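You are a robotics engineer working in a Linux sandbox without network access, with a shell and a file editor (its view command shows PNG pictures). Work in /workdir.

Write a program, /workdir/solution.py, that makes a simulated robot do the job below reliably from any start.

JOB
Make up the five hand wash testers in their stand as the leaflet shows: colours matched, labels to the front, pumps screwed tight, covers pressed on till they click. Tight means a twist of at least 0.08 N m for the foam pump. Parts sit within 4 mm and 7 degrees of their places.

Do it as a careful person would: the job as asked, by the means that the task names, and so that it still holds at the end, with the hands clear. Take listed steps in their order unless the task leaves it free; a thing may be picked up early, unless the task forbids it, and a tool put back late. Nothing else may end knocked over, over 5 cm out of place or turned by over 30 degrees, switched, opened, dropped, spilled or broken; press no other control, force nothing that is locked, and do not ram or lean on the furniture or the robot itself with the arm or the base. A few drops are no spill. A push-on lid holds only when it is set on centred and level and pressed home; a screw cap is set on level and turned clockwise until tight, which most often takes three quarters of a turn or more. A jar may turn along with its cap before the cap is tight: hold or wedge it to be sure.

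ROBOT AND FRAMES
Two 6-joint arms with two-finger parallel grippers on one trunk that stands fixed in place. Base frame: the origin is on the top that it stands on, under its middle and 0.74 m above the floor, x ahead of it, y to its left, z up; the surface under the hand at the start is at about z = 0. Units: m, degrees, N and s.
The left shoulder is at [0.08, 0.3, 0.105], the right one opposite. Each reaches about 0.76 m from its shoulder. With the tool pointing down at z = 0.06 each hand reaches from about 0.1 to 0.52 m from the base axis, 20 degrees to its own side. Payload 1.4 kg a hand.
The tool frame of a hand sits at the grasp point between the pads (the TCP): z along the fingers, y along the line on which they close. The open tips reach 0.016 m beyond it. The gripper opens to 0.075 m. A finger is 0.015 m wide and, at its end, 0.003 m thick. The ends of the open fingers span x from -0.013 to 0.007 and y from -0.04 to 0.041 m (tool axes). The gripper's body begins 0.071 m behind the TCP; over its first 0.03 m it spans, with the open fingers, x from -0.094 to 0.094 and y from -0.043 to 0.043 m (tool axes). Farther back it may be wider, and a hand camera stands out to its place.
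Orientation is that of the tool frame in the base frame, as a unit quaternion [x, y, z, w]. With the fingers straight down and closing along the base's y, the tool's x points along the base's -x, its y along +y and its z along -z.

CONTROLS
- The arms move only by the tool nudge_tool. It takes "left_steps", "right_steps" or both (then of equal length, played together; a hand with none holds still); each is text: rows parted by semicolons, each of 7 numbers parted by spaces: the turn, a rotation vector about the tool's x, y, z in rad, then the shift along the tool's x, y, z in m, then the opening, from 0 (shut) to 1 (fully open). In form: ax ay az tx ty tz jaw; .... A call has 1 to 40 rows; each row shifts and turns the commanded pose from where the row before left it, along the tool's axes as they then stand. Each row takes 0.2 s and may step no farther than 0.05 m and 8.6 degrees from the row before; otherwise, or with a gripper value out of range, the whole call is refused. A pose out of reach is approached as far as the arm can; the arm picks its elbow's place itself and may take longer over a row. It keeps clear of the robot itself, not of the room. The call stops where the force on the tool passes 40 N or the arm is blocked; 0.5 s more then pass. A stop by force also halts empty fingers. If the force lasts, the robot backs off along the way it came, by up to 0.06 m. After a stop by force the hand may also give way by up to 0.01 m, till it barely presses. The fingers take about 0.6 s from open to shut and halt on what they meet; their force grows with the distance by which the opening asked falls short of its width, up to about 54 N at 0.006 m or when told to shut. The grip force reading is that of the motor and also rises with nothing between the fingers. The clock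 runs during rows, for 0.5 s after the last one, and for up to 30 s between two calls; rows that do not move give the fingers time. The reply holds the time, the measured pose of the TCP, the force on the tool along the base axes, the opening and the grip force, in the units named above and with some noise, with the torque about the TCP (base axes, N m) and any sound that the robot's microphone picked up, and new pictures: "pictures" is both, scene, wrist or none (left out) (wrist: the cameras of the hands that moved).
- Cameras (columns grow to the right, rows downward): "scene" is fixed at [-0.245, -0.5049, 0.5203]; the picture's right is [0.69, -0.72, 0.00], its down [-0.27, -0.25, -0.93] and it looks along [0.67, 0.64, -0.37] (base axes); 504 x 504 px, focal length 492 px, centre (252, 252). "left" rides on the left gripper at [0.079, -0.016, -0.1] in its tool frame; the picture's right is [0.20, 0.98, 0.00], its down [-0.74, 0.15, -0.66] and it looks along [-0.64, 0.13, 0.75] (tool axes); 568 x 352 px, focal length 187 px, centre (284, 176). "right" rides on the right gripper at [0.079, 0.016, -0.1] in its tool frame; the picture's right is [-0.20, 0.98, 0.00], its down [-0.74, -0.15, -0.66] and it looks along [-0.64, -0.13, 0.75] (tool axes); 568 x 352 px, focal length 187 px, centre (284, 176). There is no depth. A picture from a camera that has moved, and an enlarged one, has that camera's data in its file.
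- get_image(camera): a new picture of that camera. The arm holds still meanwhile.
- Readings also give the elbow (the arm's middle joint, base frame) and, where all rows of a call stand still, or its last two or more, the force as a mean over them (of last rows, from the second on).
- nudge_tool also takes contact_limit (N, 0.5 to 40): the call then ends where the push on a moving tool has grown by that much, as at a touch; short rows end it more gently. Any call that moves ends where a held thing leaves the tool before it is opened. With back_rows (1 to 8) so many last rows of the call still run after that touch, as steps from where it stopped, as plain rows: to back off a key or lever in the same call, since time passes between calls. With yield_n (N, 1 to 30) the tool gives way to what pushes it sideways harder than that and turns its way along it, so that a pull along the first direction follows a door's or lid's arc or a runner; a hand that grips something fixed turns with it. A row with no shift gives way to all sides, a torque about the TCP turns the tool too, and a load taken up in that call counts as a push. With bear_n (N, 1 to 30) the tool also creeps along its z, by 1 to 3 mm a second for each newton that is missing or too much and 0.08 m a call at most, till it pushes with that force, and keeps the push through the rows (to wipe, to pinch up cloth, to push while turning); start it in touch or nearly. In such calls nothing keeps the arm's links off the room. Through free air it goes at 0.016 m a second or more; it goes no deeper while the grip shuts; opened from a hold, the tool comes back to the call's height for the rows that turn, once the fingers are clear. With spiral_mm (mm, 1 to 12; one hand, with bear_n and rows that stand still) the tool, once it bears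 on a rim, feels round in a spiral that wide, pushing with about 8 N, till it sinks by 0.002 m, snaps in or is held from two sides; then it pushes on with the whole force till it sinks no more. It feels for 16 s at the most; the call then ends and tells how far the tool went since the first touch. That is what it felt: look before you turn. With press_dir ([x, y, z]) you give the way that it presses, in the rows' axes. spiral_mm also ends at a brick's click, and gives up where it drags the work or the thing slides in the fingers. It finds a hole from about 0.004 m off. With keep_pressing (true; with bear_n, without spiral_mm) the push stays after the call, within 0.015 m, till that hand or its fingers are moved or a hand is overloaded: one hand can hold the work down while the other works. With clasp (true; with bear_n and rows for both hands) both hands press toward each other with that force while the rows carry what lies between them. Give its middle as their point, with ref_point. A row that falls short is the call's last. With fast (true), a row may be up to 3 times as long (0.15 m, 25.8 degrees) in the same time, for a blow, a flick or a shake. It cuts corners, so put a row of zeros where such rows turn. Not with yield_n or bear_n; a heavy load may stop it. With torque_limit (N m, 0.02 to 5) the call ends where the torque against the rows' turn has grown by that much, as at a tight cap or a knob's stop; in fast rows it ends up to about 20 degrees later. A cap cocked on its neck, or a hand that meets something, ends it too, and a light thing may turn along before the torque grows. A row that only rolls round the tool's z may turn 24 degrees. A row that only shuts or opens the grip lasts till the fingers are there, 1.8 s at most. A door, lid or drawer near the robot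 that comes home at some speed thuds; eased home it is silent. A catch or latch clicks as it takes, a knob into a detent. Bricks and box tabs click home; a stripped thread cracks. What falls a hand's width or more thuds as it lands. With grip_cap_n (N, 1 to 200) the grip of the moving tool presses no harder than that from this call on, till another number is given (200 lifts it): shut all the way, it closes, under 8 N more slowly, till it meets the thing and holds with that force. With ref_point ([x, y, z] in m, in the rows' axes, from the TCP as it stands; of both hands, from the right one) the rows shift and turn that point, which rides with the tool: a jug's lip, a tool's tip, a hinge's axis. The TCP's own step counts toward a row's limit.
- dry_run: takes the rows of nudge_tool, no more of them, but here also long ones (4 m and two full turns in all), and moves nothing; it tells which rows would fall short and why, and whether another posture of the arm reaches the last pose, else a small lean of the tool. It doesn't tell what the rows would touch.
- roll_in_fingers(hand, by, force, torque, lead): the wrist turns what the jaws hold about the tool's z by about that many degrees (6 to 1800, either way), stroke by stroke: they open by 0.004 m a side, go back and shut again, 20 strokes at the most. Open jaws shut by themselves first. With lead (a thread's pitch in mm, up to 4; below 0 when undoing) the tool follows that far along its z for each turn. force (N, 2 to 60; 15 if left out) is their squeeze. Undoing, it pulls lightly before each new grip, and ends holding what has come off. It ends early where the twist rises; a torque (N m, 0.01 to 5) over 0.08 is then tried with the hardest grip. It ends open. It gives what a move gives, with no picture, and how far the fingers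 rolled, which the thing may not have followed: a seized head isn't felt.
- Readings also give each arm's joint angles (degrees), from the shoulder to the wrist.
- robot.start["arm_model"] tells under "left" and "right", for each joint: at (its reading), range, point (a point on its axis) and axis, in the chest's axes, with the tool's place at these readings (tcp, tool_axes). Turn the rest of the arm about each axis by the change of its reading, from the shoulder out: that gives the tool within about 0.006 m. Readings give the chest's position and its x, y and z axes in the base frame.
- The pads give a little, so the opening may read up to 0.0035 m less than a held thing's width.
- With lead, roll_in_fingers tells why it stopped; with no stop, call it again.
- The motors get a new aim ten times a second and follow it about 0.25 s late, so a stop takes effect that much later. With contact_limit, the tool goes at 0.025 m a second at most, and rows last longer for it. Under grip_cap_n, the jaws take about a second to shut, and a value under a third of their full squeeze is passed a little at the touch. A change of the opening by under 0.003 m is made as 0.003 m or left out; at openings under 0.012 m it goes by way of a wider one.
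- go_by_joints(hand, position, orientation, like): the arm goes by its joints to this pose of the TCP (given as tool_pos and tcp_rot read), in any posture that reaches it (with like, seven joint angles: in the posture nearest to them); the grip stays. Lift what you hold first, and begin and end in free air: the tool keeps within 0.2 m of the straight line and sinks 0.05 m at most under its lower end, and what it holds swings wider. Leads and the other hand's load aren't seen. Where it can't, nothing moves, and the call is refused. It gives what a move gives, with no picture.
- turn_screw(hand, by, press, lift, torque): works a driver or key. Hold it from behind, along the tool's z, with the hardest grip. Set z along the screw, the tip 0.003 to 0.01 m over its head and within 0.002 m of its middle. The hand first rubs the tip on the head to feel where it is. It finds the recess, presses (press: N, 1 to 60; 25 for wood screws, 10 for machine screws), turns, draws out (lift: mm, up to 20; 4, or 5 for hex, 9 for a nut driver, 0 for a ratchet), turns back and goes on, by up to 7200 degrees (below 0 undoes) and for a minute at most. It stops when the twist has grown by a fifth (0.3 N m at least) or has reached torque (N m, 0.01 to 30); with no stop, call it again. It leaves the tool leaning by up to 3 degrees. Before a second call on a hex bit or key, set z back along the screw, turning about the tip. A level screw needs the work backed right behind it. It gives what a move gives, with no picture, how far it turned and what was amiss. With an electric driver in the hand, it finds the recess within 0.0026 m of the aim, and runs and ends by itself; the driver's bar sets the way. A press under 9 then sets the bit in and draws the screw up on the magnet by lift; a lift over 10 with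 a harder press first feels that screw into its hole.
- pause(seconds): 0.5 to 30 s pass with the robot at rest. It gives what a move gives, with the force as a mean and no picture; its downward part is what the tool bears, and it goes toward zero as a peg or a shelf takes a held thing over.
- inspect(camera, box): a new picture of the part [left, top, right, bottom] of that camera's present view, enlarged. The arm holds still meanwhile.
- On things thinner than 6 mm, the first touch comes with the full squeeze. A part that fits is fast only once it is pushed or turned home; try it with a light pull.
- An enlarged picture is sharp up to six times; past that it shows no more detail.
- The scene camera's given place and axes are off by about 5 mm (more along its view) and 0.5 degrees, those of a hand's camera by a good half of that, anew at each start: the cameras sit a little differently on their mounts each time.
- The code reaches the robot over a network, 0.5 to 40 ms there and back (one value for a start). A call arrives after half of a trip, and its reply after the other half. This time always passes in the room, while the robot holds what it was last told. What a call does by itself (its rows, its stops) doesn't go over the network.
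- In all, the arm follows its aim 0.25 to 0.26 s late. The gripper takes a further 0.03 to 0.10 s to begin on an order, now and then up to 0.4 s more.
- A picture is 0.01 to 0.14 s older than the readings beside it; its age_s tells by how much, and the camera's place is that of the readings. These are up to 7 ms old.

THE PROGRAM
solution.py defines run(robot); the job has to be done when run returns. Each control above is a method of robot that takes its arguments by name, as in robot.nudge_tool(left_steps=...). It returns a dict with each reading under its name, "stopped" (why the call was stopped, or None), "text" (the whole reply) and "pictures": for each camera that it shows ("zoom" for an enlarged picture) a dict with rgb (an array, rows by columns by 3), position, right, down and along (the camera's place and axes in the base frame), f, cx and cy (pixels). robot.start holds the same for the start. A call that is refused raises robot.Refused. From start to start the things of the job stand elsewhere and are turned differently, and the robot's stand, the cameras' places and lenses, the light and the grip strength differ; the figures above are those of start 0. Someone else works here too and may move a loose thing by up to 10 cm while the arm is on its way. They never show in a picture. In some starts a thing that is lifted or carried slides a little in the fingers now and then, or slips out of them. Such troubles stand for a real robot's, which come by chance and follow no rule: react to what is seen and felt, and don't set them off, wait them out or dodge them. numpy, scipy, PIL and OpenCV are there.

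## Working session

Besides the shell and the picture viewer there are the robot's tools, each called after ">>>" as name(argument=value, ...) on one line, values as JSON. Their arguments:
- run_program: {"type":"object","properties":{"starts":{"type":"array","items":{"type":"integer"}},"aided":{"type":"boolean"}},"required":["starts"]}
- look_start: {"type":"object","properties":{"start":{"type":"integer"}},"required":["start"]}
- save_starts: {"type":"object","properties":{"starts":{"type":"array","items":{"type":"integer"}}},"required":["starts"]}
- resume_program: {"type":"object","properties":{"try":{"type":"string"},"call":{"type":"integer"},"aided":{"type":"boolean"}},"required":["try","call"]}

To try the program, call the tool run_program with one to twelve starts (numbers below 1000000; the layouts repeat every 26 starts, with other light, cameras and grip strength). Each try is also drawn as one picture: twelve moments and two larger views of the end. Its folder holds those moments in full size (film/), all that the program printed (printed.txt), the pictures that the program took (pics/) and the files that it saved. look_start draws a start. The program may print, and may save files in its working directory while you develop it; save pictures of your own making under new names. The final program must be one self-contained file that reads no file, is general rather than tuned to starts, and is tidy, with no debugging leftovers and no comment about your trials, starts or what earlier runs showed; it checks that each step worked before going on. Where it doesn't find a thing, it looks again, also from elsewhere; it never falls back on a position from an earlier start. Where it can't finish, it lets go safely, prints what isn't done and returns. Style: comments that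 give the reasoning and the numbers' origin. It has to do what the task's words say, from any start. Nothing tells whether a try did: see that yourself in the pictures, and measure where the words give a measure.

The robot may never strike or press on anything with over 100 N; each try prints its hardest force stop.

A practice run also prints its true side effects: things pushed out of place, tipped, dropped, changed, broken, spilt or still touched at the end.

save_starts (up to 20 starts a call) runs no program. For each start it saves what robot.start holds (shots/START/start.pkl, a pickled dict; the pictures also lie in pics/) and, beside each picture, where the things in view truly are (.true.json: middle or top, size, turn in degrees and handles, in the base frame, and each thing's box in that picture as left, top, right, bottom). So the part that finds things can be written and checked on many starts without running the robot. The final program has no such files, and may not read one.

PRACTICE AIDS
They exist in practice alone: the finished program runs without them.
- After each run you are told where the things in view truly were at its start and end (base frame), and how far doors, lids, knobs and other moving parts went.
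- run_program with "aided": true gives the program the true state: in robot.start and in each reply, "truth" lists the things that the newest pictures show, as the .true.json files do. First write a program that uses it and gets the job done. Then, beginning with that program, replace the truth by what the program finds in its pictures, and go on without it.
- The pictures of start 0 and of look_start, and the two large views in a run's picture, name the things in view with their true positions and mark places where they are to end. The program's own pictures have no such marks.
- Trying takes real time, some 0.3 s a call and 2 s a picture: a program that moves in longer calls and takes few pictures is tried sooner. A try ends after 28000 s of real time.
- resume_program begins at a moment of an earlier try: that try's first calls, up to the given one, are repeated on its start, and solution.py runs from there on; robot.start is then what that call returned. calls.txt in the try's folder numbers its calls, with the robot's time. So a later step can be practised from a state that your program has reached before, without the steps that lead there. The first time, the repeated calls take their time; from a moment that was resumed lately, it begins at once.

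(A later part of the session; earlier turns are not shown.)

```bash
cd /workdir && sed -n 901,1400p solution.py
```

```text
        J = self.chain.screws(q, told[:3, 3]) * weight[:, None]
        q += np.linalg.solve(J.T @ J + np.eye(6) / (0.04 * DEG) ** 2, J.T @ (weight * gap(self.chain.forward(q), told)))
        turn, self.q = q - self.q, q
        self.play = np.clip(self.play + turn / (0.25 * DEG), -1, 1)
        keep = 0.98 * np.exp(-np.abs(turn).sum() / (40 * DEG) - np.minimum(np.abs(turn) / (3 * DEG), 0.1))
        slack, P = np.arange(6, 12) + self.slot.start, self.belief.P
        P[slack, :] *= keep[:, None]
        P[:, slack] *= keep
        P[slack, slack] += SLACK ** 2 * (1 - keep ** 2)
        P[slack - 6, slack - 6] += (SLACK / 4) ** 2 * (1 - keep ** 2)
        self.adjust(self.state * np.r_[np.ones(6), keep, np.ones(3)], 0)
        self.width = self.reading("width")
        for finger, side in zip(self.fingers, (1, -1)):
            finger.state = pose((0, side * self.width / 2, 0))
        links = self.chain.links(self.angles)
        for rod in self.limbs:
            rod.state = shifted(links[rod.link] @ rod.home, self.shift)

    def heed(self, reply):
        """Takes in a reply for both arms: one at rest still creeps, by some 2 mm in two minutes."""
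        self.read(reply)
        self.partner.read(reply)

    def reading(self, name):
        return self.reply[f"{self.side}_{name}"]

    def solve(self, T):
        """The readings at which the hand truly has these poses."""
        return self.chain.solve(shifted(T, -self.shift)) - self.offsets

    def forward(self, q):
        return shifted(self.chain.forward(q + self.offsets), self.shift)

    def balls(self, q, opening):
        """Balls that fill hand and arm, for an array of readings and openings: (poses, balls, 4)."""
        hand = hand_balls(np.broadcast_to(opening, len(q)))
        hand[:, -1, :3] += self.lens.state[:3, 3]
        links = shifted(self.chain.links(q + self.offsets), self.shift)
        arm = [carried(links[:, link], np.r_[point, radius][None]) for link, point, radius in self.knuckles]
        return np.concatenate([carried(links[:, 5] @ self.chain.home, hand)] + arm, 1)

    def per_newton(self, q, point):
        """How far each joint's spring is wound up when the hand presses straight down on a point with 1 N."""
        return -self.chain.screws(q + self.offsets, point - self.shift)[2] / STIFFNESS

    # ---- how it moves

    def steps(self, start, end):
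        """Joint aims that lead from start to end, each within one row's reach of the last."""
        step = gap(*self.chain.forward(np.array([start, end])))
        if size(step[:3]) < 0.048 and size(step[3:]) < 8.4 * DEG:
            return [end]
        return self.steps(start, (start + end) / 2) + self.steps((start + end) / 2, end)

    def as_text(self, aims):
        """The robot's rows for going from the first of the joint aims through the others."""
        poses = self.chain.forward(np.array(aims))
        changes = np.linalg.inv(poses[:-1]) @ poses[1:]
        rows = [(*rotvec(D[:3, :3]), *D[:3, 3], self.opening / FULL_OPENING) for D in changes]
        return {f"{self.side}_steps": "; ".join(" ".join(f"{v:.6f}" for v in row) for row in rows)}

    def send(self, aims, **options):
        """Plays one row for each set of joint aims, or several where one would be too long."""
        path = [self.aim]
        for aim in aims:
            path += self.steps(path[-1], aim)
        for first in range(0, len(path) - 1, 40):
            stretch = path[first:first + 41]
            self.heed(self.robot.nudge_tool(**self.as_text(stretch), pictures="none", **options))
            self.aim, stopped = stretch[-1], self.reply["stopped"]
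            self.sounds += "".join(line for line in self.reply["text"].splitlines() if line.startswith("heard"))
            if stopped:
                self.forget_aim()
                raise Stopped(f"the {self.side} arm stopped: {stopped}")
            if self.held and self.empty:
                raise Trouble(f"the {self.held.name} has slipped out")

    def rehearse(self, path):
        """Asks the robot whether it would follow a path: if it swerves round itself, it may hit other things."""
        self.learn_aim()
        rows = self.rows(np.vstack([self.q, path]), 1.0)[1:]
        rows = rows[::-1][::math.ceil(len(rows) / 40)][::-1]
        if "every row is in reach" not in self.robot.dry_run(**self.as_text([self.aim, *rows]))["text"]:
            raise Trouble(f"the {self.side} arm would come too near the robot itself")

    @property
    def empty(self):
        """Whether the fingers are nearer together than the thinnest hold, a pump's tube, lets them come."""
        return self.width < 1.6 * MM

    def forget_aim(self):
        """After a touch, neither the aim nor what the joints have lately missed it by can be trusted."""
        self.aim, self.aim_known, self.sag = self.q, False, np.zeros(6)

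    def learn_aim(self):
        """Rows count from the last aim, which is not told. A move by joints to where it is sets it."""
        if not self.aim_known:
            here, T = self.q, self.chain.forward(self.q)
            try:
                self.heed(self.robot.go_by_joints(hand=self.side, position=T[:3, 3].tolist(),
                                                  orientation=to_quaternion(T[:3, :3]).tolist()))
                self.aim, self.aim_known = here, True
            except self.robot.Refused:
                self.aim = here

    def rows(self, path, pace):
        """A path through joint readings, cut into rows of even speed."""
        fine = np.vstack([np.linspace(a, b, 8, endpoint=False) for a, b in zip(path, path[1:])] + [path[-1]])
        poses = self.chain.forward(fine)
        shift = np.linalg.norm(np.diff(poses[:, :3, 3], axis=0), axis=1) / ROW_SHIFT
        turn = np.linalg.norm(np.diff(poses[:, :3, :3], axis=0), axis=(1, 2)) / math.sqrt(2) / ROW_TURN
        run = np.r_[0, np.cumsum(np.maximum(shift, turn))] / pace
        marks = np.linspace(0, run[-1], math.ceil(run[-1] + 1e-6) + 1)
        return np.array([np.interp(marks, run, joint) for joint in fine.T]).T

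    def follow(self, path, pace=1.0, free=True, **options):
        """Runs along joint readings, each aim leading by the joint's deadband, and rests without strain.

        What the joints then miss by in free air is partly the arm's weight, and is allowed for next time.
        """
        if self.chain.room(np.array(path)).min() < min(self.chain.room(self.q), 0) - 1 * DEG:
            raise Trouble(f"a pose is out of the {self.side} arm's reach")
        self.learn_aim()
        rows = self.rows(np.vstack([self.q, path]), pace)
        aims = rows[1:] + np.clip(np.diff(rows, axis=0) / (0.1 * DEG), -1, 1) * DEADBAND
        aims = np.vstack([aims, aims[-1], aims[-1], rows[-1]]) + self.sag
        self.send(np.clip(aims, self.chain.low, self.chain.high), **options)
        # In free air the hand comes to rest within 8 mm of its aim.
        miss = size(gap(*self.chain.forward(np.array([self.q, rows[-1]])))[:3])
        if np.abs(rows[-1] - self.q).max() > 8 * DEG or (free and miss > 11 * MM):
            self.forget_aim()
            raise Stopped(f"the {self.side} arm was held up")
        if free:
            ran = np.abs(rows[-1] - rows[max(len(rows) - 4, 0)]) > 0.3 * DEG
            self.sag = np.clip(self.sag + 0.3 * ran * (rows[-1] - self.q), -1.5 * DEG, 1.5 * DEG)

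    def go(self, way, then=()):
        """Follows a planned way, if the robot accepts that and what is to come after it, and remembers it."""
        self.rehearse([*way, *then])
        self.trail = [self.q, *way]
        self.follow(way)

    def line(self, goal, pace=1.0, free=True):
        """Goes straight to a pose."""
        step = gap(self.frame, goal)
        shares = np.linspace(0, 1, 2 + int(size(step[:3]) / (10 * MM) + size(step[3:]) / (4 * DEG)))[1:]
        path = self.solve(np.array([moved(self.frame, step * share) for share in shares]))
        # A motor has to cross its play before the link follows.
        way = np.clip((path[-1] + self.offsets - self.angles) / (0.1 * DEG), -1, 1)
        self.follow(path + PLAY * np.where(np.abs(way) == 1, way, self.play), pace, free)

    def eased(self, T, room=3 * DEG):
        """The readings for a pose, leant outward as little as the wrist's range demands; None if that fails."""
        outward = unit((T[:3, 3] - self.chain.points[0]) * (1, 1, 0))
        q = self.solve(np.array([moved(T, np.r_[0, 0, 0, np.cross(outward, UP) * a * DEG]) for a in range(0, 61, 2)]))
        q[:, 5] = np.clip(q[:, 5], self.chain.low[5] + room, self.chain.high[5] - room)
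        good = self.chain.room(q) > 0.99 * room
        return q[good.argmax()] if good.any() else None

    def retreat(self, step, pace=0.5):
        """Shifts the hand out of a tight spot, as far and as straight as the arm allows."""
        path = [self.eased(shifted(self.frame, step * share), 0.5 * DEG) for share in np.linspace(0, 1, 7)[1:]]
        self.follow([self.q] + [q for q in path if q is not None], pace, free=False)

    def back_off(self, distance):
        self.retreat(-distance * self.frame[:3, 2])

    def settle(self, goal, tolerance, point=(0, 0, 0)):
        """Corrects until a point (tool frame) is within the tolerance of where the goal puts it."""
        for attempt in range(6):
            miss = size(place(goal, point) - place(self.frame, point)) + 0.02 * size(gap(self.frame, goal)[3:])
            if miss < tolerance:
                break
            if attempt > 1 and miss > tolerance + 3 * MM:
                self.forget_aim()
                raise Trouble(f"something is in the {self.side} hand's way")
            if attempt < 5:
                self.line(goal)

    def jaws(self, opening, force=None):
        """Opens or shuts at rest; the fingers need about a second."""
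        self.opening = opening
        self.send(np.tile(self.aim, (5, 1)), **({"grip_cap_n": force} if force else {}))


# ---------------------------------------------------------------- finding things

CELL = 6 * MM
GRID = np.stack(np.meshgrid(np.arange(0.02, 0.74, CELL), np.arange(-0.5, 0.62, CELL), [0.0]), -1)
TOP = GRID.reshape(-1, 3)    # spots all over the work top
COMPASS = ring(0, 1000, n=3)[:, :2]


def paint_of(thing):
    return thing.colour or "wood"


def look_up(image, pixels):
    """The image's values at the pixels; not a number outside it."""
    x, y = np.round(pixels).astype(int).T
    inside = (x >= 0) & (y >= 0) & (x < image.shape[1]) & (y < image.shape[0])
    return np.where(inside, image[y * inside, x * inside], np.nan).T


def unexplained(picture, look, known):
    """Where the picture shows a paint that none of the known things accounts for."""
    share = picture.share(look).copy()
    for thing in known:
        if paint_of(thing) == look:
            for solid in thing.shape.solids:
                pixels, depth = picture.project(place(thing.frame, solid.coarse))
                if depth.min() > 0.015:
                    hull = cv2.convexHull(np.round(pixels).astype(np.int32))
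                    cv2.fillConvexPoly(share, hull, 0)
                    cv2.polylines(share, [hull], True, 0, 3)
    return share


def outline_score(picture, share, shape, frames, tolerance):
    """For each frame: along how much of the painted outline there is paint just inside and none outside."""
    corners = np.vstack([solid.coarse for solid in shape.painted])
    corners = corners[ConvexHull(corners).vertices]
    pixels, depth = picture.project(corners @ frames[:, :3, :3].transpose(0, 2, 1) + frames[:, None, :3, 3])
    ends = np.take_along_axis(pixels, (pixels @ COMPASS.T).argmax(1)[..., None], 1)
    sides = np.roll(ends, -1, 1) - ends
    length = np.linalg.norm(sides, axis=2) + 1e-6
    out = sides[..., ::-1] * (1, -1) / length[..., None]
    out *= np.maximum(tolerance * picture.f / np.maximum(depth.mean(1), 0.03), 2)[:, None, None]
    score = 0
    for part in (1 / 6, 1 / 2, 5 / 6):
        middle = np.clip(ends + part * sides, -1e4, 1e4)
        score = score + np.nan_to_num(look_up(share, middle - out) * (1 - look_up(share, middle + out))) / 3
    return (score * length).sum(1) / length.sum(1) * (depth.min(1) > 0.015)


def likeliest(thing, frames, pictures, known, count=3):
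    """A few of the frames, unlike each other, at which the thing's outline best fits the unexplained paint."""
    shares = [unexplained(picture, paint_of(thing), known) for picture in pictures]
    score = sum(outline_score(p, share, thing.shape, frames, 5 * MM) ** 2 for p, share in zip(pictures, shares))
    best = []
    while len(best) < count and score.max(initial=0) > 0.1:
        best.append(frames[score.argmax()])
        cosines = (frames[:, :3, :3] * best[-1][:3, :3]).sum(1)
        alike = ((np.abs(cosines[:, 0]) > 0.85) | (thing.shape in (PUMP, COVER))) & (cosines[:, 2] > 0.85)
        score[alike & (np.linalg.norm(frames[:, :3, 3] - best[-1][:3, 3], axis=1) < 0.02)] = 0
    return best


def guesses(thing, postures, pictures, known, spots):
    """The likeliest places for a thing, over one of the spots and in one of the postures (frames over the origin)."""
    hearts = (postures @ np.r_[thing.shape.painted[0].centre, 1])[:, :3]
    votes = np.zeros(len(spots))
    for picture in pictures:
        pixels, depth = picture.project(spots + hearts[0, 2] * UP)
        # Closing the gaps keeps labels and holes from outvoting the paint round them.
        share = cv2.blur(unexplained(picture, paint_of(thing), known), (3, 3))
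        filled = cv2.morphologyEx(share, cv2.MORPH_CLOSE, np.ones((15, 15)))
        votes += np.nan_to_num(look_up(filled, np.clip(pixels, -1e4, 1e4))) * (depth > 0.015)
    # Nothing can have its middle inside the stand or the rack.
    for wood in (each for each in known if paint_of(each) == "wood"):
        votes *= wood.shape.distance(place(inverse(wood.frame), spots + hearts[0, 2] * UP)) > 4 * MM
    cells = np.argsort(-votes)[:min(1500, 16000 // len(postures))]
    cells = spots[cells[votes[cells] > 0.5]]
    centred = np.tile(shifted(postures, -hearts * (1, 1, 0)), (len(cells), 1, 1, 1))
    return likeliest(thing, shifted(centred, cells[:, None]).reshape(-1, 4, 4), pictures, known)


def tumbled(part, step_deg):
    """Postures of a part at every slant and heading, in even steps, with the middle of its paint at the origin."""
    spins = [0] if part.kind.round else range(0, 180, step_deg)
    postures = []
    for slant, spin in itertools.product(range(0, 181, step_deg), spins):
        headings = np.linspace(0, 2 * math.pi, 1 + round(360 / step_deg * math.sin(slant * DEG)), endpoint=False)
        postures += [standing(0, 0, 0, heading) @ pose(R=rot((0, slant * DEG, 0))) @ standing(0, 0, 0, spin * DEG)
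                     for heading in headings]
    return np.array(postures) @ pose(-part.shape.painted[0].centre)


def guesses_askew(part, pictures, known, spots):
    """The likeliest places for a part that has fallen onto or against something: first roughly, then finely."""
    space = np.concatenate([spots + UP * z for z in np.arange(15, 120, 10) * MM])
    around = np.array(list(itertools.product((-6, 0, 6), repeat=3))) * MM
    hearts = [place(T, part.shape.painted[0].centre) for T in guesses(part, tumbled(part, 60), pictures, known, space)]
    fine = tumbled(part, 18 if part.kind.round else 26)
    return [frame for heart in hearts for frame in guesses(part, fine, pictures, known, heart + around)]


def slid(state):
    """The places in the hand (tool frame) that a part can reach by sliding along the pads and swinging between them."""
    slides = [pose(PAD + (x * MM, 0, z * MM), rot((0, swing * DEG, 0)))
              for x in range(-28, 29, 4) for z in range(-12, 41, 4) for swing in range(-64, 65, 8)]
    return np.array(slides) @ pose(-PAD) @ state


def along_tube(frame, pictures):
    """A lying pump's frame, turned about its collar until its tube runs along a thin line in the pictures.

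    Its head may be propped up by the nozzle or by something under it, so all flatter slants are tried.
    """
    rest, collar = PUMPS.rests[1], place(frame, PUMPS.grip)
    swings, slants = (grid.ravel() * DEG for grid in np.meshgrid(np.arange(-24, 25, 2), np.arange(0, -17, -2)))
    axes = turns(UP, math.atan2(frame[1, 2], frame[0, 2]) + swings) @ turns((0, 1, 0), slants) @ rest[:3, :3]
    collar[2] = place(rest, PUMPS.grip)[2]
    tube = collar + axes[:, None, :, 2] * (np.arange(3, 40, 4) * MM - PUMPS.grip[2])[:, None]
    score = 0.05 * (slants - np.abs(swings))
    for picture in pictures:
        pixels, depth = picture.project(tube)
        run = pixels[:, :1] - pixels[:, -1:]
        aside = run[..., ::-1] * (1, -1) / (np.linalg.norm(run, axis=2, keepdims=True) + 1e-6)
        aside = aside * np.maximum(4.5 * MM * picture.f / np.maximum(depth, 0.03), 2.5)[..., None]
        left, middle, right = (np.log(picture.sample(pixels + k * aside).mean(2) + 6) for k in (-1, 0, 1))
        lighter = np.clip(middle - np.maximum(left, right), 0, 0.2)
        score = score + (lighter * picture.shows(pixels, depth)).mean(1)
    return pose(collar, axes[score.argmax()]) @ pose(-PUMPS.grip)


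def pocket_row(picture):
    """The likeliest place for the stand: five dark holes in a row, each with wood all round it."""
    light = np.log(picture.rgb.mean(2) + 6)

    def around(image, radius):
        """The image's mean on a circle about each spot, level with the stand's top."""
        pixels, depth = picture.project(TOP + ring(STAND_TOP / MM, radius, n=3)[:, None])
        return look_up(image, np.clip(pixels, -1e4, 1e4)).mean(0) * (depth.min(0) > 0.015)

    # A circle of 31 mm runs between a pocket's corners (29 mm) and the stand's sides (35 mm).
    holes = around(picture.share("wood"), 31) * np.clip(around(light, 31) - around(light, 8), 0, 0.6)
    holes = np.nan_to_num(holes).reshape(GRID.shape[:2])
    # Widened peaks still line up when the camera is some degrees off.
    holes = holes + cv2.dilate(holes, np.ones((3, 3)))
    best = (-1, None)
    for yaw in np.arange(0, 180, 3) * DEG:
        cells = np.outer(list(POCKET_X.values()), (math.sin(yaw), math.cos(yaw))) / CELL
        score = sum(np.roll(holes, cell, (0, 1)) for cell in np.round(cells).astype(int))
        best = max(best, (score.max(), standing(*TOP[score.argmax()], yaw)), key=FIRST)
    return best[1]


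def coarse_correction(belief, picture, things):
    """A first guess for a camera that may be degrees off: the best of many draws from the belief."""
    n = len(belief.P)
    values, vectors = np.linalg.eigh(belief.P)
    draws = np.random.default_rng(0).normal(size=(4000, n)) * np.sqrt(np.maximum(values, 0)) @ vectors.T
    lens, score = picture.follow_camera(n), 0
    for thing in things:
        twists = draws @ (thing.motion(n) - lens).T
        frames = np.tile(thing.frame, (len(draws), 1, 1))
        frames[:, :3] += np.cross(twists[:, 3:, None], thing.frame[None, :3], axis=1)
        frames[:, :3, 3] += twists[:, :3]
        share = picture.share(paint_of(thing))
        score = score + outline_score(picture, share, thing.shape, frames, 8 * MM) * thing.shape.radius
    return draws[np.argmax(score)]


def wall_seam(pictures, nearest):
    """The y of the dark seam at the foot of the left wall, from `nearest` outward; close by if none shows."""
    across, along = np.arange(nearest, 0.62, MM), np.arange(0.12, 0.6, 4 * MM)
    spots, score = np.stack(np.broadcast_arrays(along, across[:, None], 0.0), -1), 0
    for picture in pictures:
        before, on, beyond = (picture.brightness(spots + (0, aside * MM, 0)) for aside in (-9, 0, 9))
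        score = score + np.nan_to_num(np.clip(np.minimum(before, beyond) - on, 0, 0.2)).mean(1)
    # Shade and grain alone score about 0.03, a seam 0.2 and more.
    return across[score.argmax()] if score.max() > 0.08 else nearest + 0.05


def leaflet_place(pictures):
    """The frame at which the leaflet's outline is most clearly lighter inside than out."""
    run, rim, nil = np.linspace(-0.9, 0.9, 10), np.ones(10), np.zeros(10)
    out = np.c_[np.zeros(40), np.r_[nil, nil, rim, -rim], np.r_[rim, -rim, nil, nil]]
    points = (out + np.abs(out[:, [0, 2, 1]]) * np.tile(run, 4)[:, None] + UP) * LEAFLET.high * (0, 1, 0.5)

    def best(xs, ys, degrees, margin):
        frames = np.array([standing(x, y, 0, a * DEG) for x in xs for y in ys for a in degrees]) @ LEANING
        inner, outer = (rotated(frames[:, None, :3, :3], points + out * k) + frames[:, None, :3, 3]
                        for k in (-margin, margin))
        lighter = [np.clip(p.brightness(inner) - p.brightness(outer), -0.05, 0.15) for p in pictures]
        return frames[np.nan_to_num(lighter).mean(2).sum(0).argmax()]

    x, y = best(np.arange(0.34, 0.7, 8 * MM), np.arange(-0.2, 0.35, 8 * MM), (-4, 0, 4), 7 * MM)[:2, 3]
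    near = np.arange(-12, 13, 2) * MM
    return best(x + near, y + near, range(-9, 10), 3 * MM)


# ---------------------------------------------------------------- the work top as seen

TURN_ABOUT = standing(0, 0, 0, math.pi)
END_OVER = pose(COVER_TOP, rot((math.pi, 0, 0)))


def patch(xs, y, zs):
    return np.array([(x, y, z) for x in xs for z in zs]) * MM


def grown(thing, margin):
    """The corners of a box round a thing, with a margin."""
    return place(thing.frame, list(itertools.product(*zip(thing.shape.low - margin, thing.shape.high + margin))))


class World:
    """The robot, the things of the job, and all looking at them."""

    def __init__(self, robot):
        self.robot, self.belief = robot, Belief()
        first = robot.start["pictures"]
        self.balance = {name: grey_balance(data["rgb"]) for name, data in first.items()}
        self.whole = {name: Picture(data, 1) for name, data in first.items()}
        lenses = {name: picture.frame for name, picture in self.whole.items()}
        self.camera = self.belief.admit(Thing(None, lenses["scene"]), [5 * MM, 5 * MM, 8 * MM] + [0.5 * DEG] * 3)
        self.arms = [Arm(robot, side, self.belief, lenses[side]) for side in ("left", "right")]
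        self.arms[1].partner, self.arms[0].partner = self.arms
        self.stand, self.rack = Thing(STAND, np.eye(4), name="stand"), Thing(RACK, np.eye(4), name="rack")
        self.bottles = [Part(BOTTLES, colour, self.stand) for colour in COLOURS]
        self.pumps = [Part(PUMPS, bottle.colour, bottle) for bottle in self.bottles]
        self.covers = [Part(COVERS, pump.colour, pump) for pump in self.pumps]
        self.parts, self.spots, self.surroundings = self.bottles + self.covers + self.pumps, TOP, []
        self.things = [self.belief.admit(thing, np.zeros(6)) for thing in [self.stand, self.rack] + self.parts]

    def known(self, but=None):
        return [thing for thing in self.things if thing.found and thing is not but]

    def lay(self, thing, frame, shift_mm, turn_deg):
        """Takes a thing to rest by itself at about this place. Even on the flat, a pump can have various slants."""
        self.belief.put(thing, frame)
        height, lean = (shift_mm, turn_deg) if thing.askew else (0.2, 0.15)
        self.belief.doubt(thing, (shift_mm, shift_mm, height), (lean, lean, turn_deg))
        if thing.shape is PUMP:
            slant = (1, 1, 0) if thing.upright else (0, 2.5, 0)
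            self.belief.doubt(thing, (0.5, 0.5, 0.5), slant, thing.frame @ pose(thing.kind.grip))
        thing.found = True

    def stack(self, part, posture):
        """Takes a part to be on its base, about in this posture from its seat. Only a pump can lean much there."""
        lean = 4 if part.kind is PUMPS else 2
        self.belief.put(part, part.goal @ posture, part.base)
        self.belief.doubt(part, (0.6, 0.6, 3), (lean, lean, 0) if part.kind.round else (0.7, 0.7, 1.5))
        part.found, part.askew = True, False

    def lose(self, part):
        self.belief.attach(part, None)
        part.found = part.fast = False

    def allow_for_touches(self, wanted=None):
        """Any touch can shift the stand a little, and the part that a hand is after."""
        self.belief.doubt(self.stand, (0.4, 0.4, 0.01), (0.01, 0.01, 0.15))
        if wanted and wanted.parent is None:
            self.belief.doubt(wanted, (1, 1, 0.02), (0.02, 0.02, 1.5))

    # ---- pictures

    def shoot(self, arm=None, focus=None):
        """A picture from a hand or from the scene camera; with a focus, enlarged to just hold these points."""
        name = arm.side if arm else "scene"
        if focus is None:
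            return self.develop(self.robot.get_image(camera=name)["pictures"][name], arm)
        whole = self.mount(self.whole[name], arm)
        pixels = np.clip(whole.project(focus)[0], 0, whole.extent)
        half = whole.extent / 2 * np.clip(1.15 * (np.ptp(pixels, axis=0) / whole.extent).max(), 1 / 6, 0.9)
        middle = np.clip((pixels.max(0) + pixels.min(0)) / 2, half, whole.extent - half)
        box = np.round(np.r_[middle - half, middle + half]).astype(int).tolist()
        return self.develop(self.robot.inspect(camera=name, box=box)["pictures"]["zoom"], arm)

    def close_views(self, eyes, focus):
        """Enlarged pictures of some points from each hand, or the scene camera (None), that can see a part of them."""
        wholes = [self.mount(self.whole[arm.side if arm else "scene"], arm) for arm in eyes]
        return [self.shoot(arm, focus) for arm, whole in zip(eyes, wholes) if whole.sees(focus).mean() > 0.1]

    def develop(self, data, arm=None):
        return self.mount(Picture(data, self.balance[arm.side if arm else "scene"]), arm)

    def mount(self, picture, arm):
        """Ties a picture to its camera as that now stands."""
        picture.camera = arm.lens if arm else self.camera
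        picture.frame, picture.replies = picture.camera.frame, [each.reply for each in self.arms]
        picture.screens = [thing for each in self.arms for thing in each.body if thing is not picture.camera]
        eye = picture.frame[None, :3, 3]
        picture.screens += [thing for thing in self.surroundings
                            if thing.shape.distance(place(inverse(thing.frame), eye))[0] > 10 * MM]
        return picture

    def recall(self, picture):
        """Sets the arms, in the belief, as they stood for an earlier picture."""
        for arm, reply in zip(self.arms, picture.replies):
            if reply is not arm.reply:
                arm.read(reply)
        picture.frame = picture.camera.frame

    def fit(self, *pictures):
        """Corrects the belief by pictures of one moment and tells how well each thing's outline was met.

        If little fits, the first one's camera may be far off and is searched for; if that fails too,
        the pictures are not used.
        """
        things, saved = self.known(), self.belief.save()
        for search in (False, True):
            start = coarse_correction(self.belief, pictures[0], things) if search and pictures else None
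            support = self.belief.fit(pictures, things, things, start)
            if share_met(sum(support.values(), np.zeros(2))) > 0.3:
                return support
            self.belief.restore(saved)
        for picture in pictures:
```

```bash
cd /workdir && sed -n 1401,1860p solution.py
```

```text
            picture.frame = picture.camera.frame
        return {thing: counts * (1, 0) for thing, counts in support.items()}

    def read_faces(self, *pictures):
        """Weighs up what outlines don't tell: which side has the stand's tags, a bottle's label, a cover's top."""
        for picture, thing in itertools.product(pictures, [self.stand] + self.bottles + self.covers):
            if thing.found:
                sign, reverse = (self.top_sign, END_OVER) if thing.shape is COVER else (self.front_sign, TURN_ABOUT)
                thing.facing += sign(picture, thing, thing.frame) - sign(picture, thing, thing.frame @ reverse)
                if thing.facing < 0:
                    self.reverse(thing, reverse)

    def paint_at(self, picture, points, look, but):
        """The paint's share at those of the points that are in view."""
        return look_up(picture.share(look), picture.project(points[picture.sees(points, self.known(but))])[0])

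    def front_sign(self, picture, thing, frame):
        """Above 0 if the -y face, with the thing at frame, looks like a front; below 0 if it looks plain."""
        to_eye = picture.frame[:3, 3] - place(frame, thing.shape.middle + (0, thing.shape.low[1], 0))
        if unit(to_eye) @ frame[:3, 1] > -0.2:
            return 0.0

        def seen(points, look):
            return self.paint_at(picture, place(frame, points), look, but=thing)

        if thing is self.stand:
            tags = [patch(x / MM + np.arange(-20, 21, 8), -34.8, (11, 23)) for x in POCKET_X.values()]
            painted = sum(seen(tag, colour).sum() for tag, colour in zip(tags, COLOURS))
            return (painted - seen(np.vstack(tags), "wood").sum()) / 30
        # Paint above and below the label shows that nothing unknown hides the face.
        border, label = (seen(patch(range(-14, 15, 7), -15.7, zs), thing.colour) for zs in ((22, 68), (36, 44, 52, 60)))
        return (1 - 2 * label).sum() / 20 if len(border) >= 3 and border.mean() > 0.6 else 0.0

    def top_sign(self, picture, cover, frame):
        """Above 0 if the upper end, with the cover at frame, is evenly lit; below 0 if it is darker inside its rim."""
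        to_eye = picture.frame[:3, 3] - place(frame, COVER_TOP)
        squarely = unit(to_eye) @ frame[:3, 2]
        rings = place(frame, [ring(0, radius, n=4) + COVER_TOP for radius in (6, 10, 13, 13.7, 14.4, 15.1)])
        paint = self.paint_at(picture, rings[3], cover.colour, but=cover) if squarely > 0.3 else []
        if len(paint) < 14 or np.mean(paint) < 0.5:
            return 0.0
        # An open end's rim is brighter than its middle by a fifth or more. A view counts fully from 1 px a mm.
        colour = np.log(np.ptp(picture.sample(picture.project(rings)[0]), axis=2) + 4)
        rim = np.median(colour[2:].max(0) - colour[:2].mean(0))
        return np.clip(0.12 - rim, -0.5, 0.15) * min(squarely * picture.f * MM / size(to_eye), 1)

    def reverse(self, thing, half_turn):
        """Gives a thing half a turn in the belief; its outline, and what rides on it, stay put."""
        for rider in self.things:
            if rider.parent is thing:
                rider.state = half_turn @ rider.state
        thing.state, thing.origin, thing.facing = thing.state @ half_turn, thing.origin @ half_turn, -thing.facing
        P, M = self.belief.P, own_axes(half_turn)
        P[thing.slot, :] = M @ P[thing.slot, :]
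        P[:, thing.slot] = P[:, thing.slot] @ M.T

    # ---- searching

    def try_places(self, thing, frames, pictures, shift_mm=5, turn_deg=8):
        """Fits the thing from each of the frames. Returns the best share of its outline met, and where."""
        saved, was_found, best = self.belief.save(), thing.found, (0.0, None)
        for frame in frames:
            self.lay(thing, frame, shift_mm, turn_deg)
            share = share_met(self.belief.fit(pictures, [thing], self.known())[thing])
            if thing.shape is PUMP and not thing.upright and not thing.askew:
                self.lay(thing, along_tube(thing.frame, pictures), 2, 2)
                share = share_met(self.belief.fit(pictures, [thing], self.known())[thing])
            if place(thing.frame, thing.shape.corners)[:, 2].min() > -6 * MM:    # not sunk into the top
                best = max(best, (share, thing.frame), key=FIRST)
            self.belief.restore(saved)
        thing.found = was_found
        return best

    def spots_near(self, thing, within):
        return self.spots[np.linalg.norm((self.spots - place(thing.frame, thing.shape.middle))[:, :2], axis=1) < within]

    def find(self, part, pictures, least, ways):
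        """Takes the best place for a part, if at least that share of its outline is met there.

        The ways are tried until one fits well: 1 the proper way up, 2 also lying, 3 also askew near its last place.
        """
        known, best = self.known(but=part), (least, None, False)
        for k, rest in enumerate(part.kind.rests if ways > 1 else part.kind.rests[:1]):
            if best[0] < 0.7 or best[1] is None:
                postures = yaws(rest, 15) if k else rest[None] if part.kind.round else yaws(rest, 20, 180)
                part.askew = False
                share, frame = self.try_places(part, guesses(part, postures, pictures, known, self.spots), pictures)
                best = max(best, (share, frame, False), key=FIRST)
        if ways > 2 and best[0] < 0.7:
            part.askew = True
            frames = guesses_askew(part, pictures, known, self.spots_near(part, 0.35))
            share, frame = self.try_places(part, frames, pictures)
            # With more freedom anything fits a little better.
            best = max(best, (0.85 * share, frame, True), key=FIRST)
        _, frame, part.askew = best
        if frame is not None:
            self.lay(part, frame, 2.5, 4)
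            part.facing = 0.0

    def vacant(self, part, picture):
        """Whether the picture has a clear view of the part's place, and none of its paint is there."""
        body = part.shape.painted[0]
        points = place(part.frame, body.centre + 0.7 * (body.coarse - body.centre))
        paint = self.paint_at(picture, points, part.colour, but=part)
        return len(paint) > 0.7 * len(points) and paint.mean() < 0.15

    def relocate(self, thing, share, pictures, within):
        """Looks near its place for a thing whose outline was poorly met. True if it now fits clearly better."""
        stills = [picture.still() for picture in pictures]
        turned_by = [0] if thing.shape in (PUMP, COVER) and thing.upright else range(-40, 41, 5)
        centred = shifted(thing.frame, -thing.frame[:3, 3] * (1, 1, 0))
        postures = np.array([standing(0, 0, 0, a * DEG) for a in turned_by]) @ centred
        frames = guesses(thing, postures, stills, self.known(but=thing), self.spots_near(thing, within))
        saved = self.belief.save()
        frame = self.try_places(thing, [thing.frame] + frames, stills)[1]
        if frame is not None:
            self.lay(thing, frame, 3, 4)
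            if share_met(self.fit(*pictures)[thing], 5) > max(0.45, share + 0.12):
                return True
        self.belief.restore(saved)
        return False

    def follow_up(self, pictures, support, wanted):
        """Deals with loose things that are not where they were. Someone may have moved one by 10 cm."""
        for thing, counts in support.items():
            share, before = share_met(counts, 5), thing.frame
            if thing in (self.stand, self.rack):
                if share < 0.15 and counts[0] > 80 and self.relocate(thing, share, pictures, 0.12):
                    corners = thing.shape.corners
                    if np.abs(place(thing.frame, corners) - place(before, corners)).max() > 5 * MM:
                        raise Trouble(f"the {thing.name} has been moved")
            elif thing.parent is None and counts[0] > 8 and share < (0.5 if thing is wanted else 0.3):
                # A poor match alone may come from gloss or shade, or from something unknown in the way.
                if any(self.vacant(thing, picture) for picture in pictures) and share < 0.3:
                    thing.found = False
                elif thing is wanted and not self.relocate(thing, share, pictures, 0.04) and share < 0.15:
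                    thing.found = False

    def find_stand(self, pictures):
        """Finds the stand in the picture that shows it best. That may be from a camera still degrees off."""
        saved, best = self.belief.save(), (0.0, None, None)
        for picture in pictures:
            self.recall(picture)
            before = self.belief.save()
            self.lay(self.stand, pocket_row(picture), 15, 5)
            counts = self.belief.fit([picture], [self.stand], self.known())[self.stand]
            best = max(best, (share_met(counts, 100), self.belief.save(), picture), key=FIRST)
            self.belief.restore(before)
        self.stand.found, self.stand.facing = best[0] > 0.4, 0.0
        if self.stand.found:
            self.recall(best[2])
        self.belief.restore(best[1] if self.stand.found else saved)

    def align(self, pictures):
        """Corrects one camera by its pictures of the stand.

        A view of only some pockets can be matched one pocket off, which would spoil all later ones.
        So the fullest view goes first, and then each of the others in turn, until they all agree.
        """
        def pockets_shown(picture):
            self.recall(picture)
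            return picture.sees(place(self.stand.frame, [(x, 0, STAND_TOP) for x in POCKET_X.values()])).sum()

        pictures = sorted(pictures, key=pockets_shown, reverse=True)
        saved, best = self.belief.save(), (-1, None)
        for first in range(len(pictures)):
            if best[0] < 0.65:
                counts = np.zeros(2)
                for picture in pictures[first:] + pictures[:first]:
                    self.recall(picture)
                    counts += self.fit(picture)[self.stand]
                best = max(best, (share_met(counts), self.belief.save()), key=FIRST)
                self.belief.restore(saved)
        self.belief.restore(best[1])

    def count_pockets(self, pictures):
        """A stand that is taken to be one pocket farther along also fits fairly well: tries both ways."""
        here = self.stand.frame
        frames = [here @ pose((k * POCKET_PITCH, 0, 0)) for k in (0, -1, 1)]
        frame = self.try_places(self.stand, frames, pictures, 2, 0.5)[1]
        if size(gap(here, frame)[:3]) > POCKET_PITCH / 2:
            self.lay(self.stand, frame, 3, 1)
            self.stand.facing = 0.0

    def find_rack(self, pictures):
        """The rack lies along the pumps that hang in it; any of its five holes may be empty."""
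        spots = np.array([p.frame[:3, 3] for p in self.pumps if p.found and p.upright and p.parent is None])
        if len(spots) >= 2:
            spots *= (1, 1, 0)
            along = np.linalg.svd(spots - spots.mean(0))[2][0]
            centres = [spots[0] + along * k * RACK_PITCH for k in range(-2, 3)]
            frames = [standing(*c, math.atan2(along[1], along[0])) for c in centres
                      if np.abs((spots - c) @ along).max() < 2.5 * RACK_PITCH]
            share, frame = self.try_places(self.rack, frames, pictures, 3, 1.5)
            if share > 0.25:
                self.lay(self.rack, frame, 2, 1)


def share_met(counts, discount=15):
    """The share of an outline that was met by edges; a short outline counts for less."""
    return counts[1] / (counts[0] + discount)


# ---------------------------------------------------------------- planning

FAR = 0.03    # clearances over this make no difference
HOVER, APPROACH = 9 * MM, 60 * MM
SCREW_OPENING = 44 * MM
PUSHES = (12, 20, 27, 33, 38)    # N on a cover, step by step; the last stays under the robot's 40 N stop
DRAG_PUSH = 5    # N on a part that is dragged: twice what the joints' friction takes
SLIDE = 25 * MM    # room kept under a load, which may slide down in the fingers
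STOPOVER = 4.0    # what a new grip is worth; a finger that passes a thing by 4 mm costs about 1.3
OPEN_SPOT = (0.28, 0.0, 0.0)    # where both hands reach best
Carry = namedtuple("Carry", "cost arm grasp width opening")
# The robot's own parts, with the room that it keeps round them by its dry runs: 12 and 33 mm.
POLE = Thing(Shape([turned(None, (0, 67), (90, 67)), turned(None, (90, 52), (600, 52))]), np.eye(4))
ARM_BASE = Shape([block(None, (-45, 40), (-105, 105), (0, 22)), turned(None, (0, 85), (170, 85))])
# Left hand's x, y, z, heading and tilt for looking on while the other hand works; mirrored for the right.
PERCHES = list(itertools.product((0.18, 0.28, 0.38), (0.03, 0.17, 0.3), (0.27, 0.36),
                                 range(-150, 151, 30), (-30, 0, 30, 60)))


def own_side(arm, x, y, z, heading, tilt):
    return tool_pose((x, arm.sign * y, z), arm.sign * heading * DEG, tilt * DEG)


def share_hidden(eyes, points, balls):
    """For each eye, with its set of balls: the share of the points that are behind one of them."""
    sights, centres = points - eyes[:, None], balls[..., :3] - eyes[:, None]
    lengths = np.linalg.norm(sights, axis=2)[..., None]
    along = sights @ centres.transpose(0, 2, 1) / lengths
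    aside = (centres ** 2).sum(2)[:, None] - along ** 2
    return ((along > 0.025) & (along < lengths) & (aside < balls[:, None, :, 3] ** 2)).any(2).mean(1)


def clearances(balls, things):
    """For each set of balls (sets, balls, 4): how near it comes to the top and to each thing."""
    least = np.full((len(balls), 1 + len(things)), FAR)
    least[:, 0] = np.minimum((balls[..., 2] - balls[..., 3]).min(1), FAR)
    x, y, z, radius = np.ascontiguousarray(balls.reshape(-1, 4).T)
    for column, thing in zip(least.T[1:], things):
        corners, near = place(thing.frame, thing.shape.corners), np.arange(len(x))
        for values, low, high in zip((z, y, x), corners.min(0)[::-1] - FAR, corners.max(0)[::-1] + FAR):
            near = near[np.abs(values[near] - (low + high) / 2) - radius[near] < (high - low) / 2]
        if len(near):
            local = place(inverse(thing.frame), np.c_[x[near], y[near], z[near]])
            np.minimum.at(column, near // balls.shape[1], thing.shape.distance(local) - radius[near])
    return least


def crowding(clearance, wanted):
    return ((np.maximum(wanted - clearance, 0) / wanted) ** 2).sum(-1)


class Planner:
    """Chooses arms, grasps and ways that are in reach and keep clear of things."""

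    def __init__(self, world):
        self.world = world
        self.fixed = self.own = [POLE] + [Thing(ARM_BASE, pose(arm.chain.points[0] * (1, 1, 0))) for arm in world.arms]

    def fence_in(self, pictures):
        """Finds the leaflet and the walls, and presumes other goods to the right of the rack.

        Those are not searched for, so the hand keeps out of that space as far as the job lets it.
        """
        def box(x, y, height):
            return Thing(Shape([block(None, x, y, (0, height))]), np.eye(4))

        world, leaflet = self.world, Thing(LEAFLET, leaflet_place(pictures))
        # The seam lies some 5 mm before the left wall's face, and the leaflet's legs end at the back wall.
        left = wall_seam(pictures, max(thing.frame[1, 3] for thing in world.known())) / MM + 5
        back = leaflet.frame[0, 3] / MM + 205
        self.fixed = self.own + [leaflet, box((back, 1200), (-700, 900), 900), box((-300, 1200), (left, 900), 900)]
        world.surroundings = [leaflet, box((150, 700), (-700, -470), 450)]
        if world.rack.found:
            near, right, _ = place(world.rack.frame, RACK.corners).min(0) / MM
            tray = box((near - 100, 700), (-700, right - 50), 16)
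            tiles = box((near - 100, 700), (-700, right - 68), 64)
            world.surroundings += [tray, tiles]
            # Some of those goods are painted like the parts.
            world.spots = TOP[tiles.shape.distance(TOP + UP * 0.03) > 0]

    def obstacles(self, but=None):
        return self.world.known(but) + self.fixed

    def rise(self, part, frame):
        """How far a part at this frame has to go straight up to be free of what it sits in."""
        heights = np.arange(0, 0.12, 2 * MM)
        core = np.vstack([np.zeros(4), part.shape.outposts[::6] - (0, 0, 0, 2 * MM)])
        inside = clearances(carried(shifted(np.tile(frame, (len(heights), 1, 1)), heights[:, None] * UP), core),
                            self.world.known(part))[:, 1:].min(1) < 0
        return heights[inside].max(initial=0) + HOVER

    def rate(self, arm, tools, opening, part, rise=0.0):
        """The cost of working on a part at each tool pose, with the ways in and up; infinite if it can't be done."""
        shape, tools = tools.shape[:-2], tools.reshape(-1, 4, 4)
        cost, opening = np.full(len(tools), np.inf), np.broadcast_to(opening, shape).ravel()
        # The pads close about level, and from above.
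        chosen = np.flatnonzero((np.abs(tools[:, 2, 1]) < (0.7 if part.askew else 0.3)) & (tools[:, 2, 2] < -0.25))
        tools = tools[chosen]
        stages = [tools, backed(tools, APPROACH / 3), shifted(tools, UP * rise), backed(tools, APPROACH)]
        q = arm.solve(np.array(stages))
        room = arm.chain.room(q).min(0, initial=np.inf)
        # At the start of the way in, the hand may lean a little to spare its wrist.
        reached = arm.chain.room(np.array([*q[:3], q[3] - np.eye(6)[3] * 9 * DEG])).min(0, initial=np.inf) > 2.5 * DEG
        if reached.any():
            chosen, tools, tilt = chosen[reached], tools[reached], np.arccos(-tools[reached, 2, 2].clip(-1, 1))
            balls = np.concatenate([arm.balls(each[reached], opening[chosen]) for each in q], 1)
            hard, soft = clearances(balls, self.obstacles(part)), clearances(balls, self.world.surroundings)[:, 1:]
            # Far over on the other side, the other arm is hard to keep out of the way.
            crossing = np.maximum(-arm.sign * tools[:, 1, 3] - 0.05, 0) / 0.1
            # Swung past square, the arm has its wrist behind the pole and its elbow to the wall.
            behind = np.maximum(np.abs(q[0, reached, 0]) - 100 * DEG, 0) / (20 * DEG)
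            cost[chosen] = (np.where(hard.min(1) > 0.5 * MM, 3 * crowding(hard, 12 * MM), np.inf)
                            + crowding(soft, 12 * MM) + 2 * crowding(soft + 12 * MM, 12 * MM)
                            + crowding(room[reached, None], 12 * DEG)
                            + (tilt / (45 * DEG)) ** 2 + crossing ** 2 + behind ** 2)
            for tried in (T for each, T in part.shunned if each is arm):
                unlike = ((tools - tried)[:, :3] / (0.7, 0.7, 0.7, 0.03)) ** 2
                cost[chosen] += 2.5 * np.exp(-unlike.sum((1, 2)))
        return cost.reshape(shape)

    def rate_grasps(self, arm, part, frames, grasps, widths, spare=SPARE_OPENING):
        """Costs by frame, spin and grasp, of holding the part at each of the frames."""
        spun = frames[:, None] @ part.kind.spins
        opening, rise = np.minimum(widths + spare, FULL_OPENING), self.rise(part, frames[0])
        # Portions of some 15000 poses keep the arrays small.
        portions = np.array_split(spun, math.ceil(len(frames) * len(part.kind.spins) * len(grasps) / 15000))
        return np.concatenate([self.rate(arm, each[:, :, None] @ grasps, opening, part, rise) for each in portions])

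    def on_free_spots(self, part, postures):
        """Frames at which a part in one of these postures can be put down well clear of other things."""
        things = self.obstacles(part) + self.world.surroundings
        spots = TOP[::7][(TOP[::7, 0] > 0.14) & (TOP[::7, 0] < 0.44) & (np.abs(TOP[::7, 1]) < 0.36)]
        balls = np.c_[spots + UP * 0.02, np.full(len(spots), part.shape.radius + 0.02)][:, None]
        crowd = crowding(clearances(balls, things)[:, 1:], FAR) + np.linalg.norm(spots - OPEN_SPOT, axis=1)
        chosen = []
        # More places are weighed for a part that has been giving trouble.
        for _ in range(7 + min(part.moves, 8)):
            chosen.append(spots[crowd.argmin()])
            crowd[np.linalg.norm(spots - chosen[-1], axis=1) < 0.09] = np.inf
        frames = np.concatenate([shifted(postures, spot) for spot in chosen])
        room = clearances(carried(frames, part.shape.outposts), things)[:, 1:].min(1)
        return frames[room > min(12 * MM, np.median(room) - 1 * MM)]

    def stopovers(self, part):
        """Where a part can be put down for a new grip: standing if it can, or with the same side up as it fell."""
        proper, *lying = part.kind.rests
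        postures = [] if part.kind is PUMPS else [yaws(proper, 360 if part.kind.round else 30)]
        if part.kind is PUMPS or not part.upright:
            lying += [rest @ TURN_ABOUT for rest in lying]
            postures.append(yaws(max(lying, key=lambda rest: rest[2, :3] @ part.frame[2, :3]), 30))
        if part.kind is COVERS and lean_of(part.frame) > 135 * DEG:
            postures.append([END_OVER])
        return self.on_free_spots(part, np.concatenate(postures))

    def costs(self, part, frames, spare=SPARE_OPENING):
        """By frame, arm, spin and grasp: the cost of holding the part there."""
        kind = part.kind
        return np.stack([self.rate_grasps(arm, part, frames, kind.grasps, kind.widths, spare)
                         for arm in self.world.arms], 1)

    def arrivals(self, part):
        """The frames in which a part may get onto its base, and their costs.

        A pump that was taken lying needs a nearly level hand. If its neighbours forbid that, it goes in aslant.
        """
        postures = [np.eye(4), *ASLANT] if part.kind is PUMPS else [np.eye(4)]
        return part.goal @ np.array(postures), 30.0 * (np.arange(len(postures)) > 0)

    def at_goal(self, part):
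        """By arm and grasp: the cost of setting the part on its base."""
        frames, extra = self.arrivals(part)
        return (self.costs(part, frames).min(2) + extra[:, None, None]).min(0)

    def detours(self, part, at_goal):
        """Stopovers, the cost of each grasp at each of them, and the cost of getting on from there."""
        frames = self.stopovers(part)
        there = self.costs(part, frames).min(2)
        if part.in_the_way:
            return frames, np.zeros(len(frames)), there.min(0)
        onward = at_goal
        for _ in range(3):
            to_go = STOPOVER + (there + part.kind.costs + onward).min((1, 2))
            onward = np.minimum(at_goal, (there + to_go[:, None, None]).min(0))
        return frames, to_go, onward

    def carry(self, part):
        """The best way to take hold of a part so as to bring it to its goal, by stopovers if need be."""
        kind, spares = part.kind, (SPARE_OPENING, SPARE_OPENING / 2)
        # Where room is short, the fingers may come in with half of their usual spare opening.
        wide, snug = (self.costs(part, part.frame[None], spare)[0] + kind.costs for spare in spares)
        taking, onward = np.array([wide, snug + 1.5]), self.at_goal(part)
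        if part.in_the_way or (taking + onward[:, None]).min() > STOPOVER:
            onward = self.detours(part, onward)[2]
        cost = taking + onward[:, None]
        o, a, s, g = np.unravel_index(cost.argmin(), cost.shape)
        width = kind.widths[g]
        return Carry(cost.min(), self.world.arms[a], kind.spins[s] @ kind.grasps[g], width, width + spares[o])

    def destination(self, arm, onward=True):
        """Where to take the held part as it really lies in the hand: whether to its goal, and the frame there.

        The place that it came from is the last resort, and the first if it is not to go onward.
        """
        part, grasp = arm.held, inverse(arm.held.state)[None]

        def rate(frames):
            return self.rate_grasps(arm, part, frames, grasp, arm.width)[..., 0]

        ends, extra = self.arrivals(part)
        cost = rate(ends) + (extra[:, None] if onward and not part.in_the_way else np.inf)
        if cost.min() > STOPOVER:
            frames, to_go, _ = self.detours(part, self.at_goal(part))
            ends = np.concatenate([ends, [part.origin], frames])
            back = rate(part.origin[None]) + 70 * onward
            cost = np.concatenate([cost, back, rate(frames) + np.minimum(to_go, 100)[:, None]])
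        if np.isinf(cost.min()):
            # It has swung too far in the fingers to be set down flat, so it is lowered as it hangs.
            hanging = pose(R=part.frame[:3, :3]) @ pose(-part.shape.middle)
            lowered = shifted(hanging, -UP * place(hanging, part.shape.corners)[:, 2].min())
            frames = self.on_free_spots(part, yaws(lowered, 30))
            ends, cost = np.concatenate([ends, frames]), np.concatenate([cost, rate(frames)])
        if np.isinf(cost.min()):
            raise Trouble(f"the {part.name} can't be put down as it lies in the hand")
        end, s = np.unravel_index(cost.argmin(), cost.shape)
        return end < len(extra), ends[end] @ part.kind.spins[s]

    def sweep(self, pump):
        """The arm, and the hand's poses in the pump's frame, for the best long clockwise stroke."""
        kind, best = pump.kind, (np.inf, None, None)
        grasps = kind.spins[:, None] @ kind.grasps
        for arm in self.world.arms:
            worst = cost = self.rate(arm, pump.goal @ grasps, SCREW_OPENING, pump)
            for steps in range(1, 12):
                worst = np.maximum(worst, np.roll(cost, -steps, 0))
                s, g = np.unravel_index(worst.argmin(), worst.shape)
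                stroke = grasps[(s + np.arange(steps, -1, -1)) % len(grasps), g]
                best = min(best, (worst.min() + 25 / steps, arm, stroke), key=FIRST)
        if best[1] is None:
            raise Trouble(f"no hand can turn the {pump.name}")
        return best[1:]

    def push(self, cover):
        """The arm, and the hand's pose in the cover's frame, that has the shut fingers on the middle of its top.

        Pressed off its middle, a cover tips and does not click.
        """
        tips = np.array([touching(COVER_TOP, 0, tilt * DEG) for tilt in (-30, -20, -10, 10, 20, 30)])
        tips = (cover.kind.spins[:, None] @ tips).reshape(-1, 4, 4)
        cost = np.array([self.rate(arm, cover.goal @ tips, 0.0, cover) for arm in self.world.arms])
        if np.isinf(cost.min()):
            raise Trouble(f"no hand can press the {cover.name}")
        # The wrist is soft: its aim lies up to 30 degrees beyond it, and that too has to be within its range.
        for a, k in np.argwhere(np.isfinite(cost)):
            arm = self.world.arms[a]
            q = arm.solve(cover.goal @ tips[k])
            aim = q + PUSHES[-1] * arm.per_newton(q, place(cover.goal, COVER_TOP))
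            cost[a, k] += 3 * crowding(arm.chain.room(aim[None]), 8 * DEG)
```

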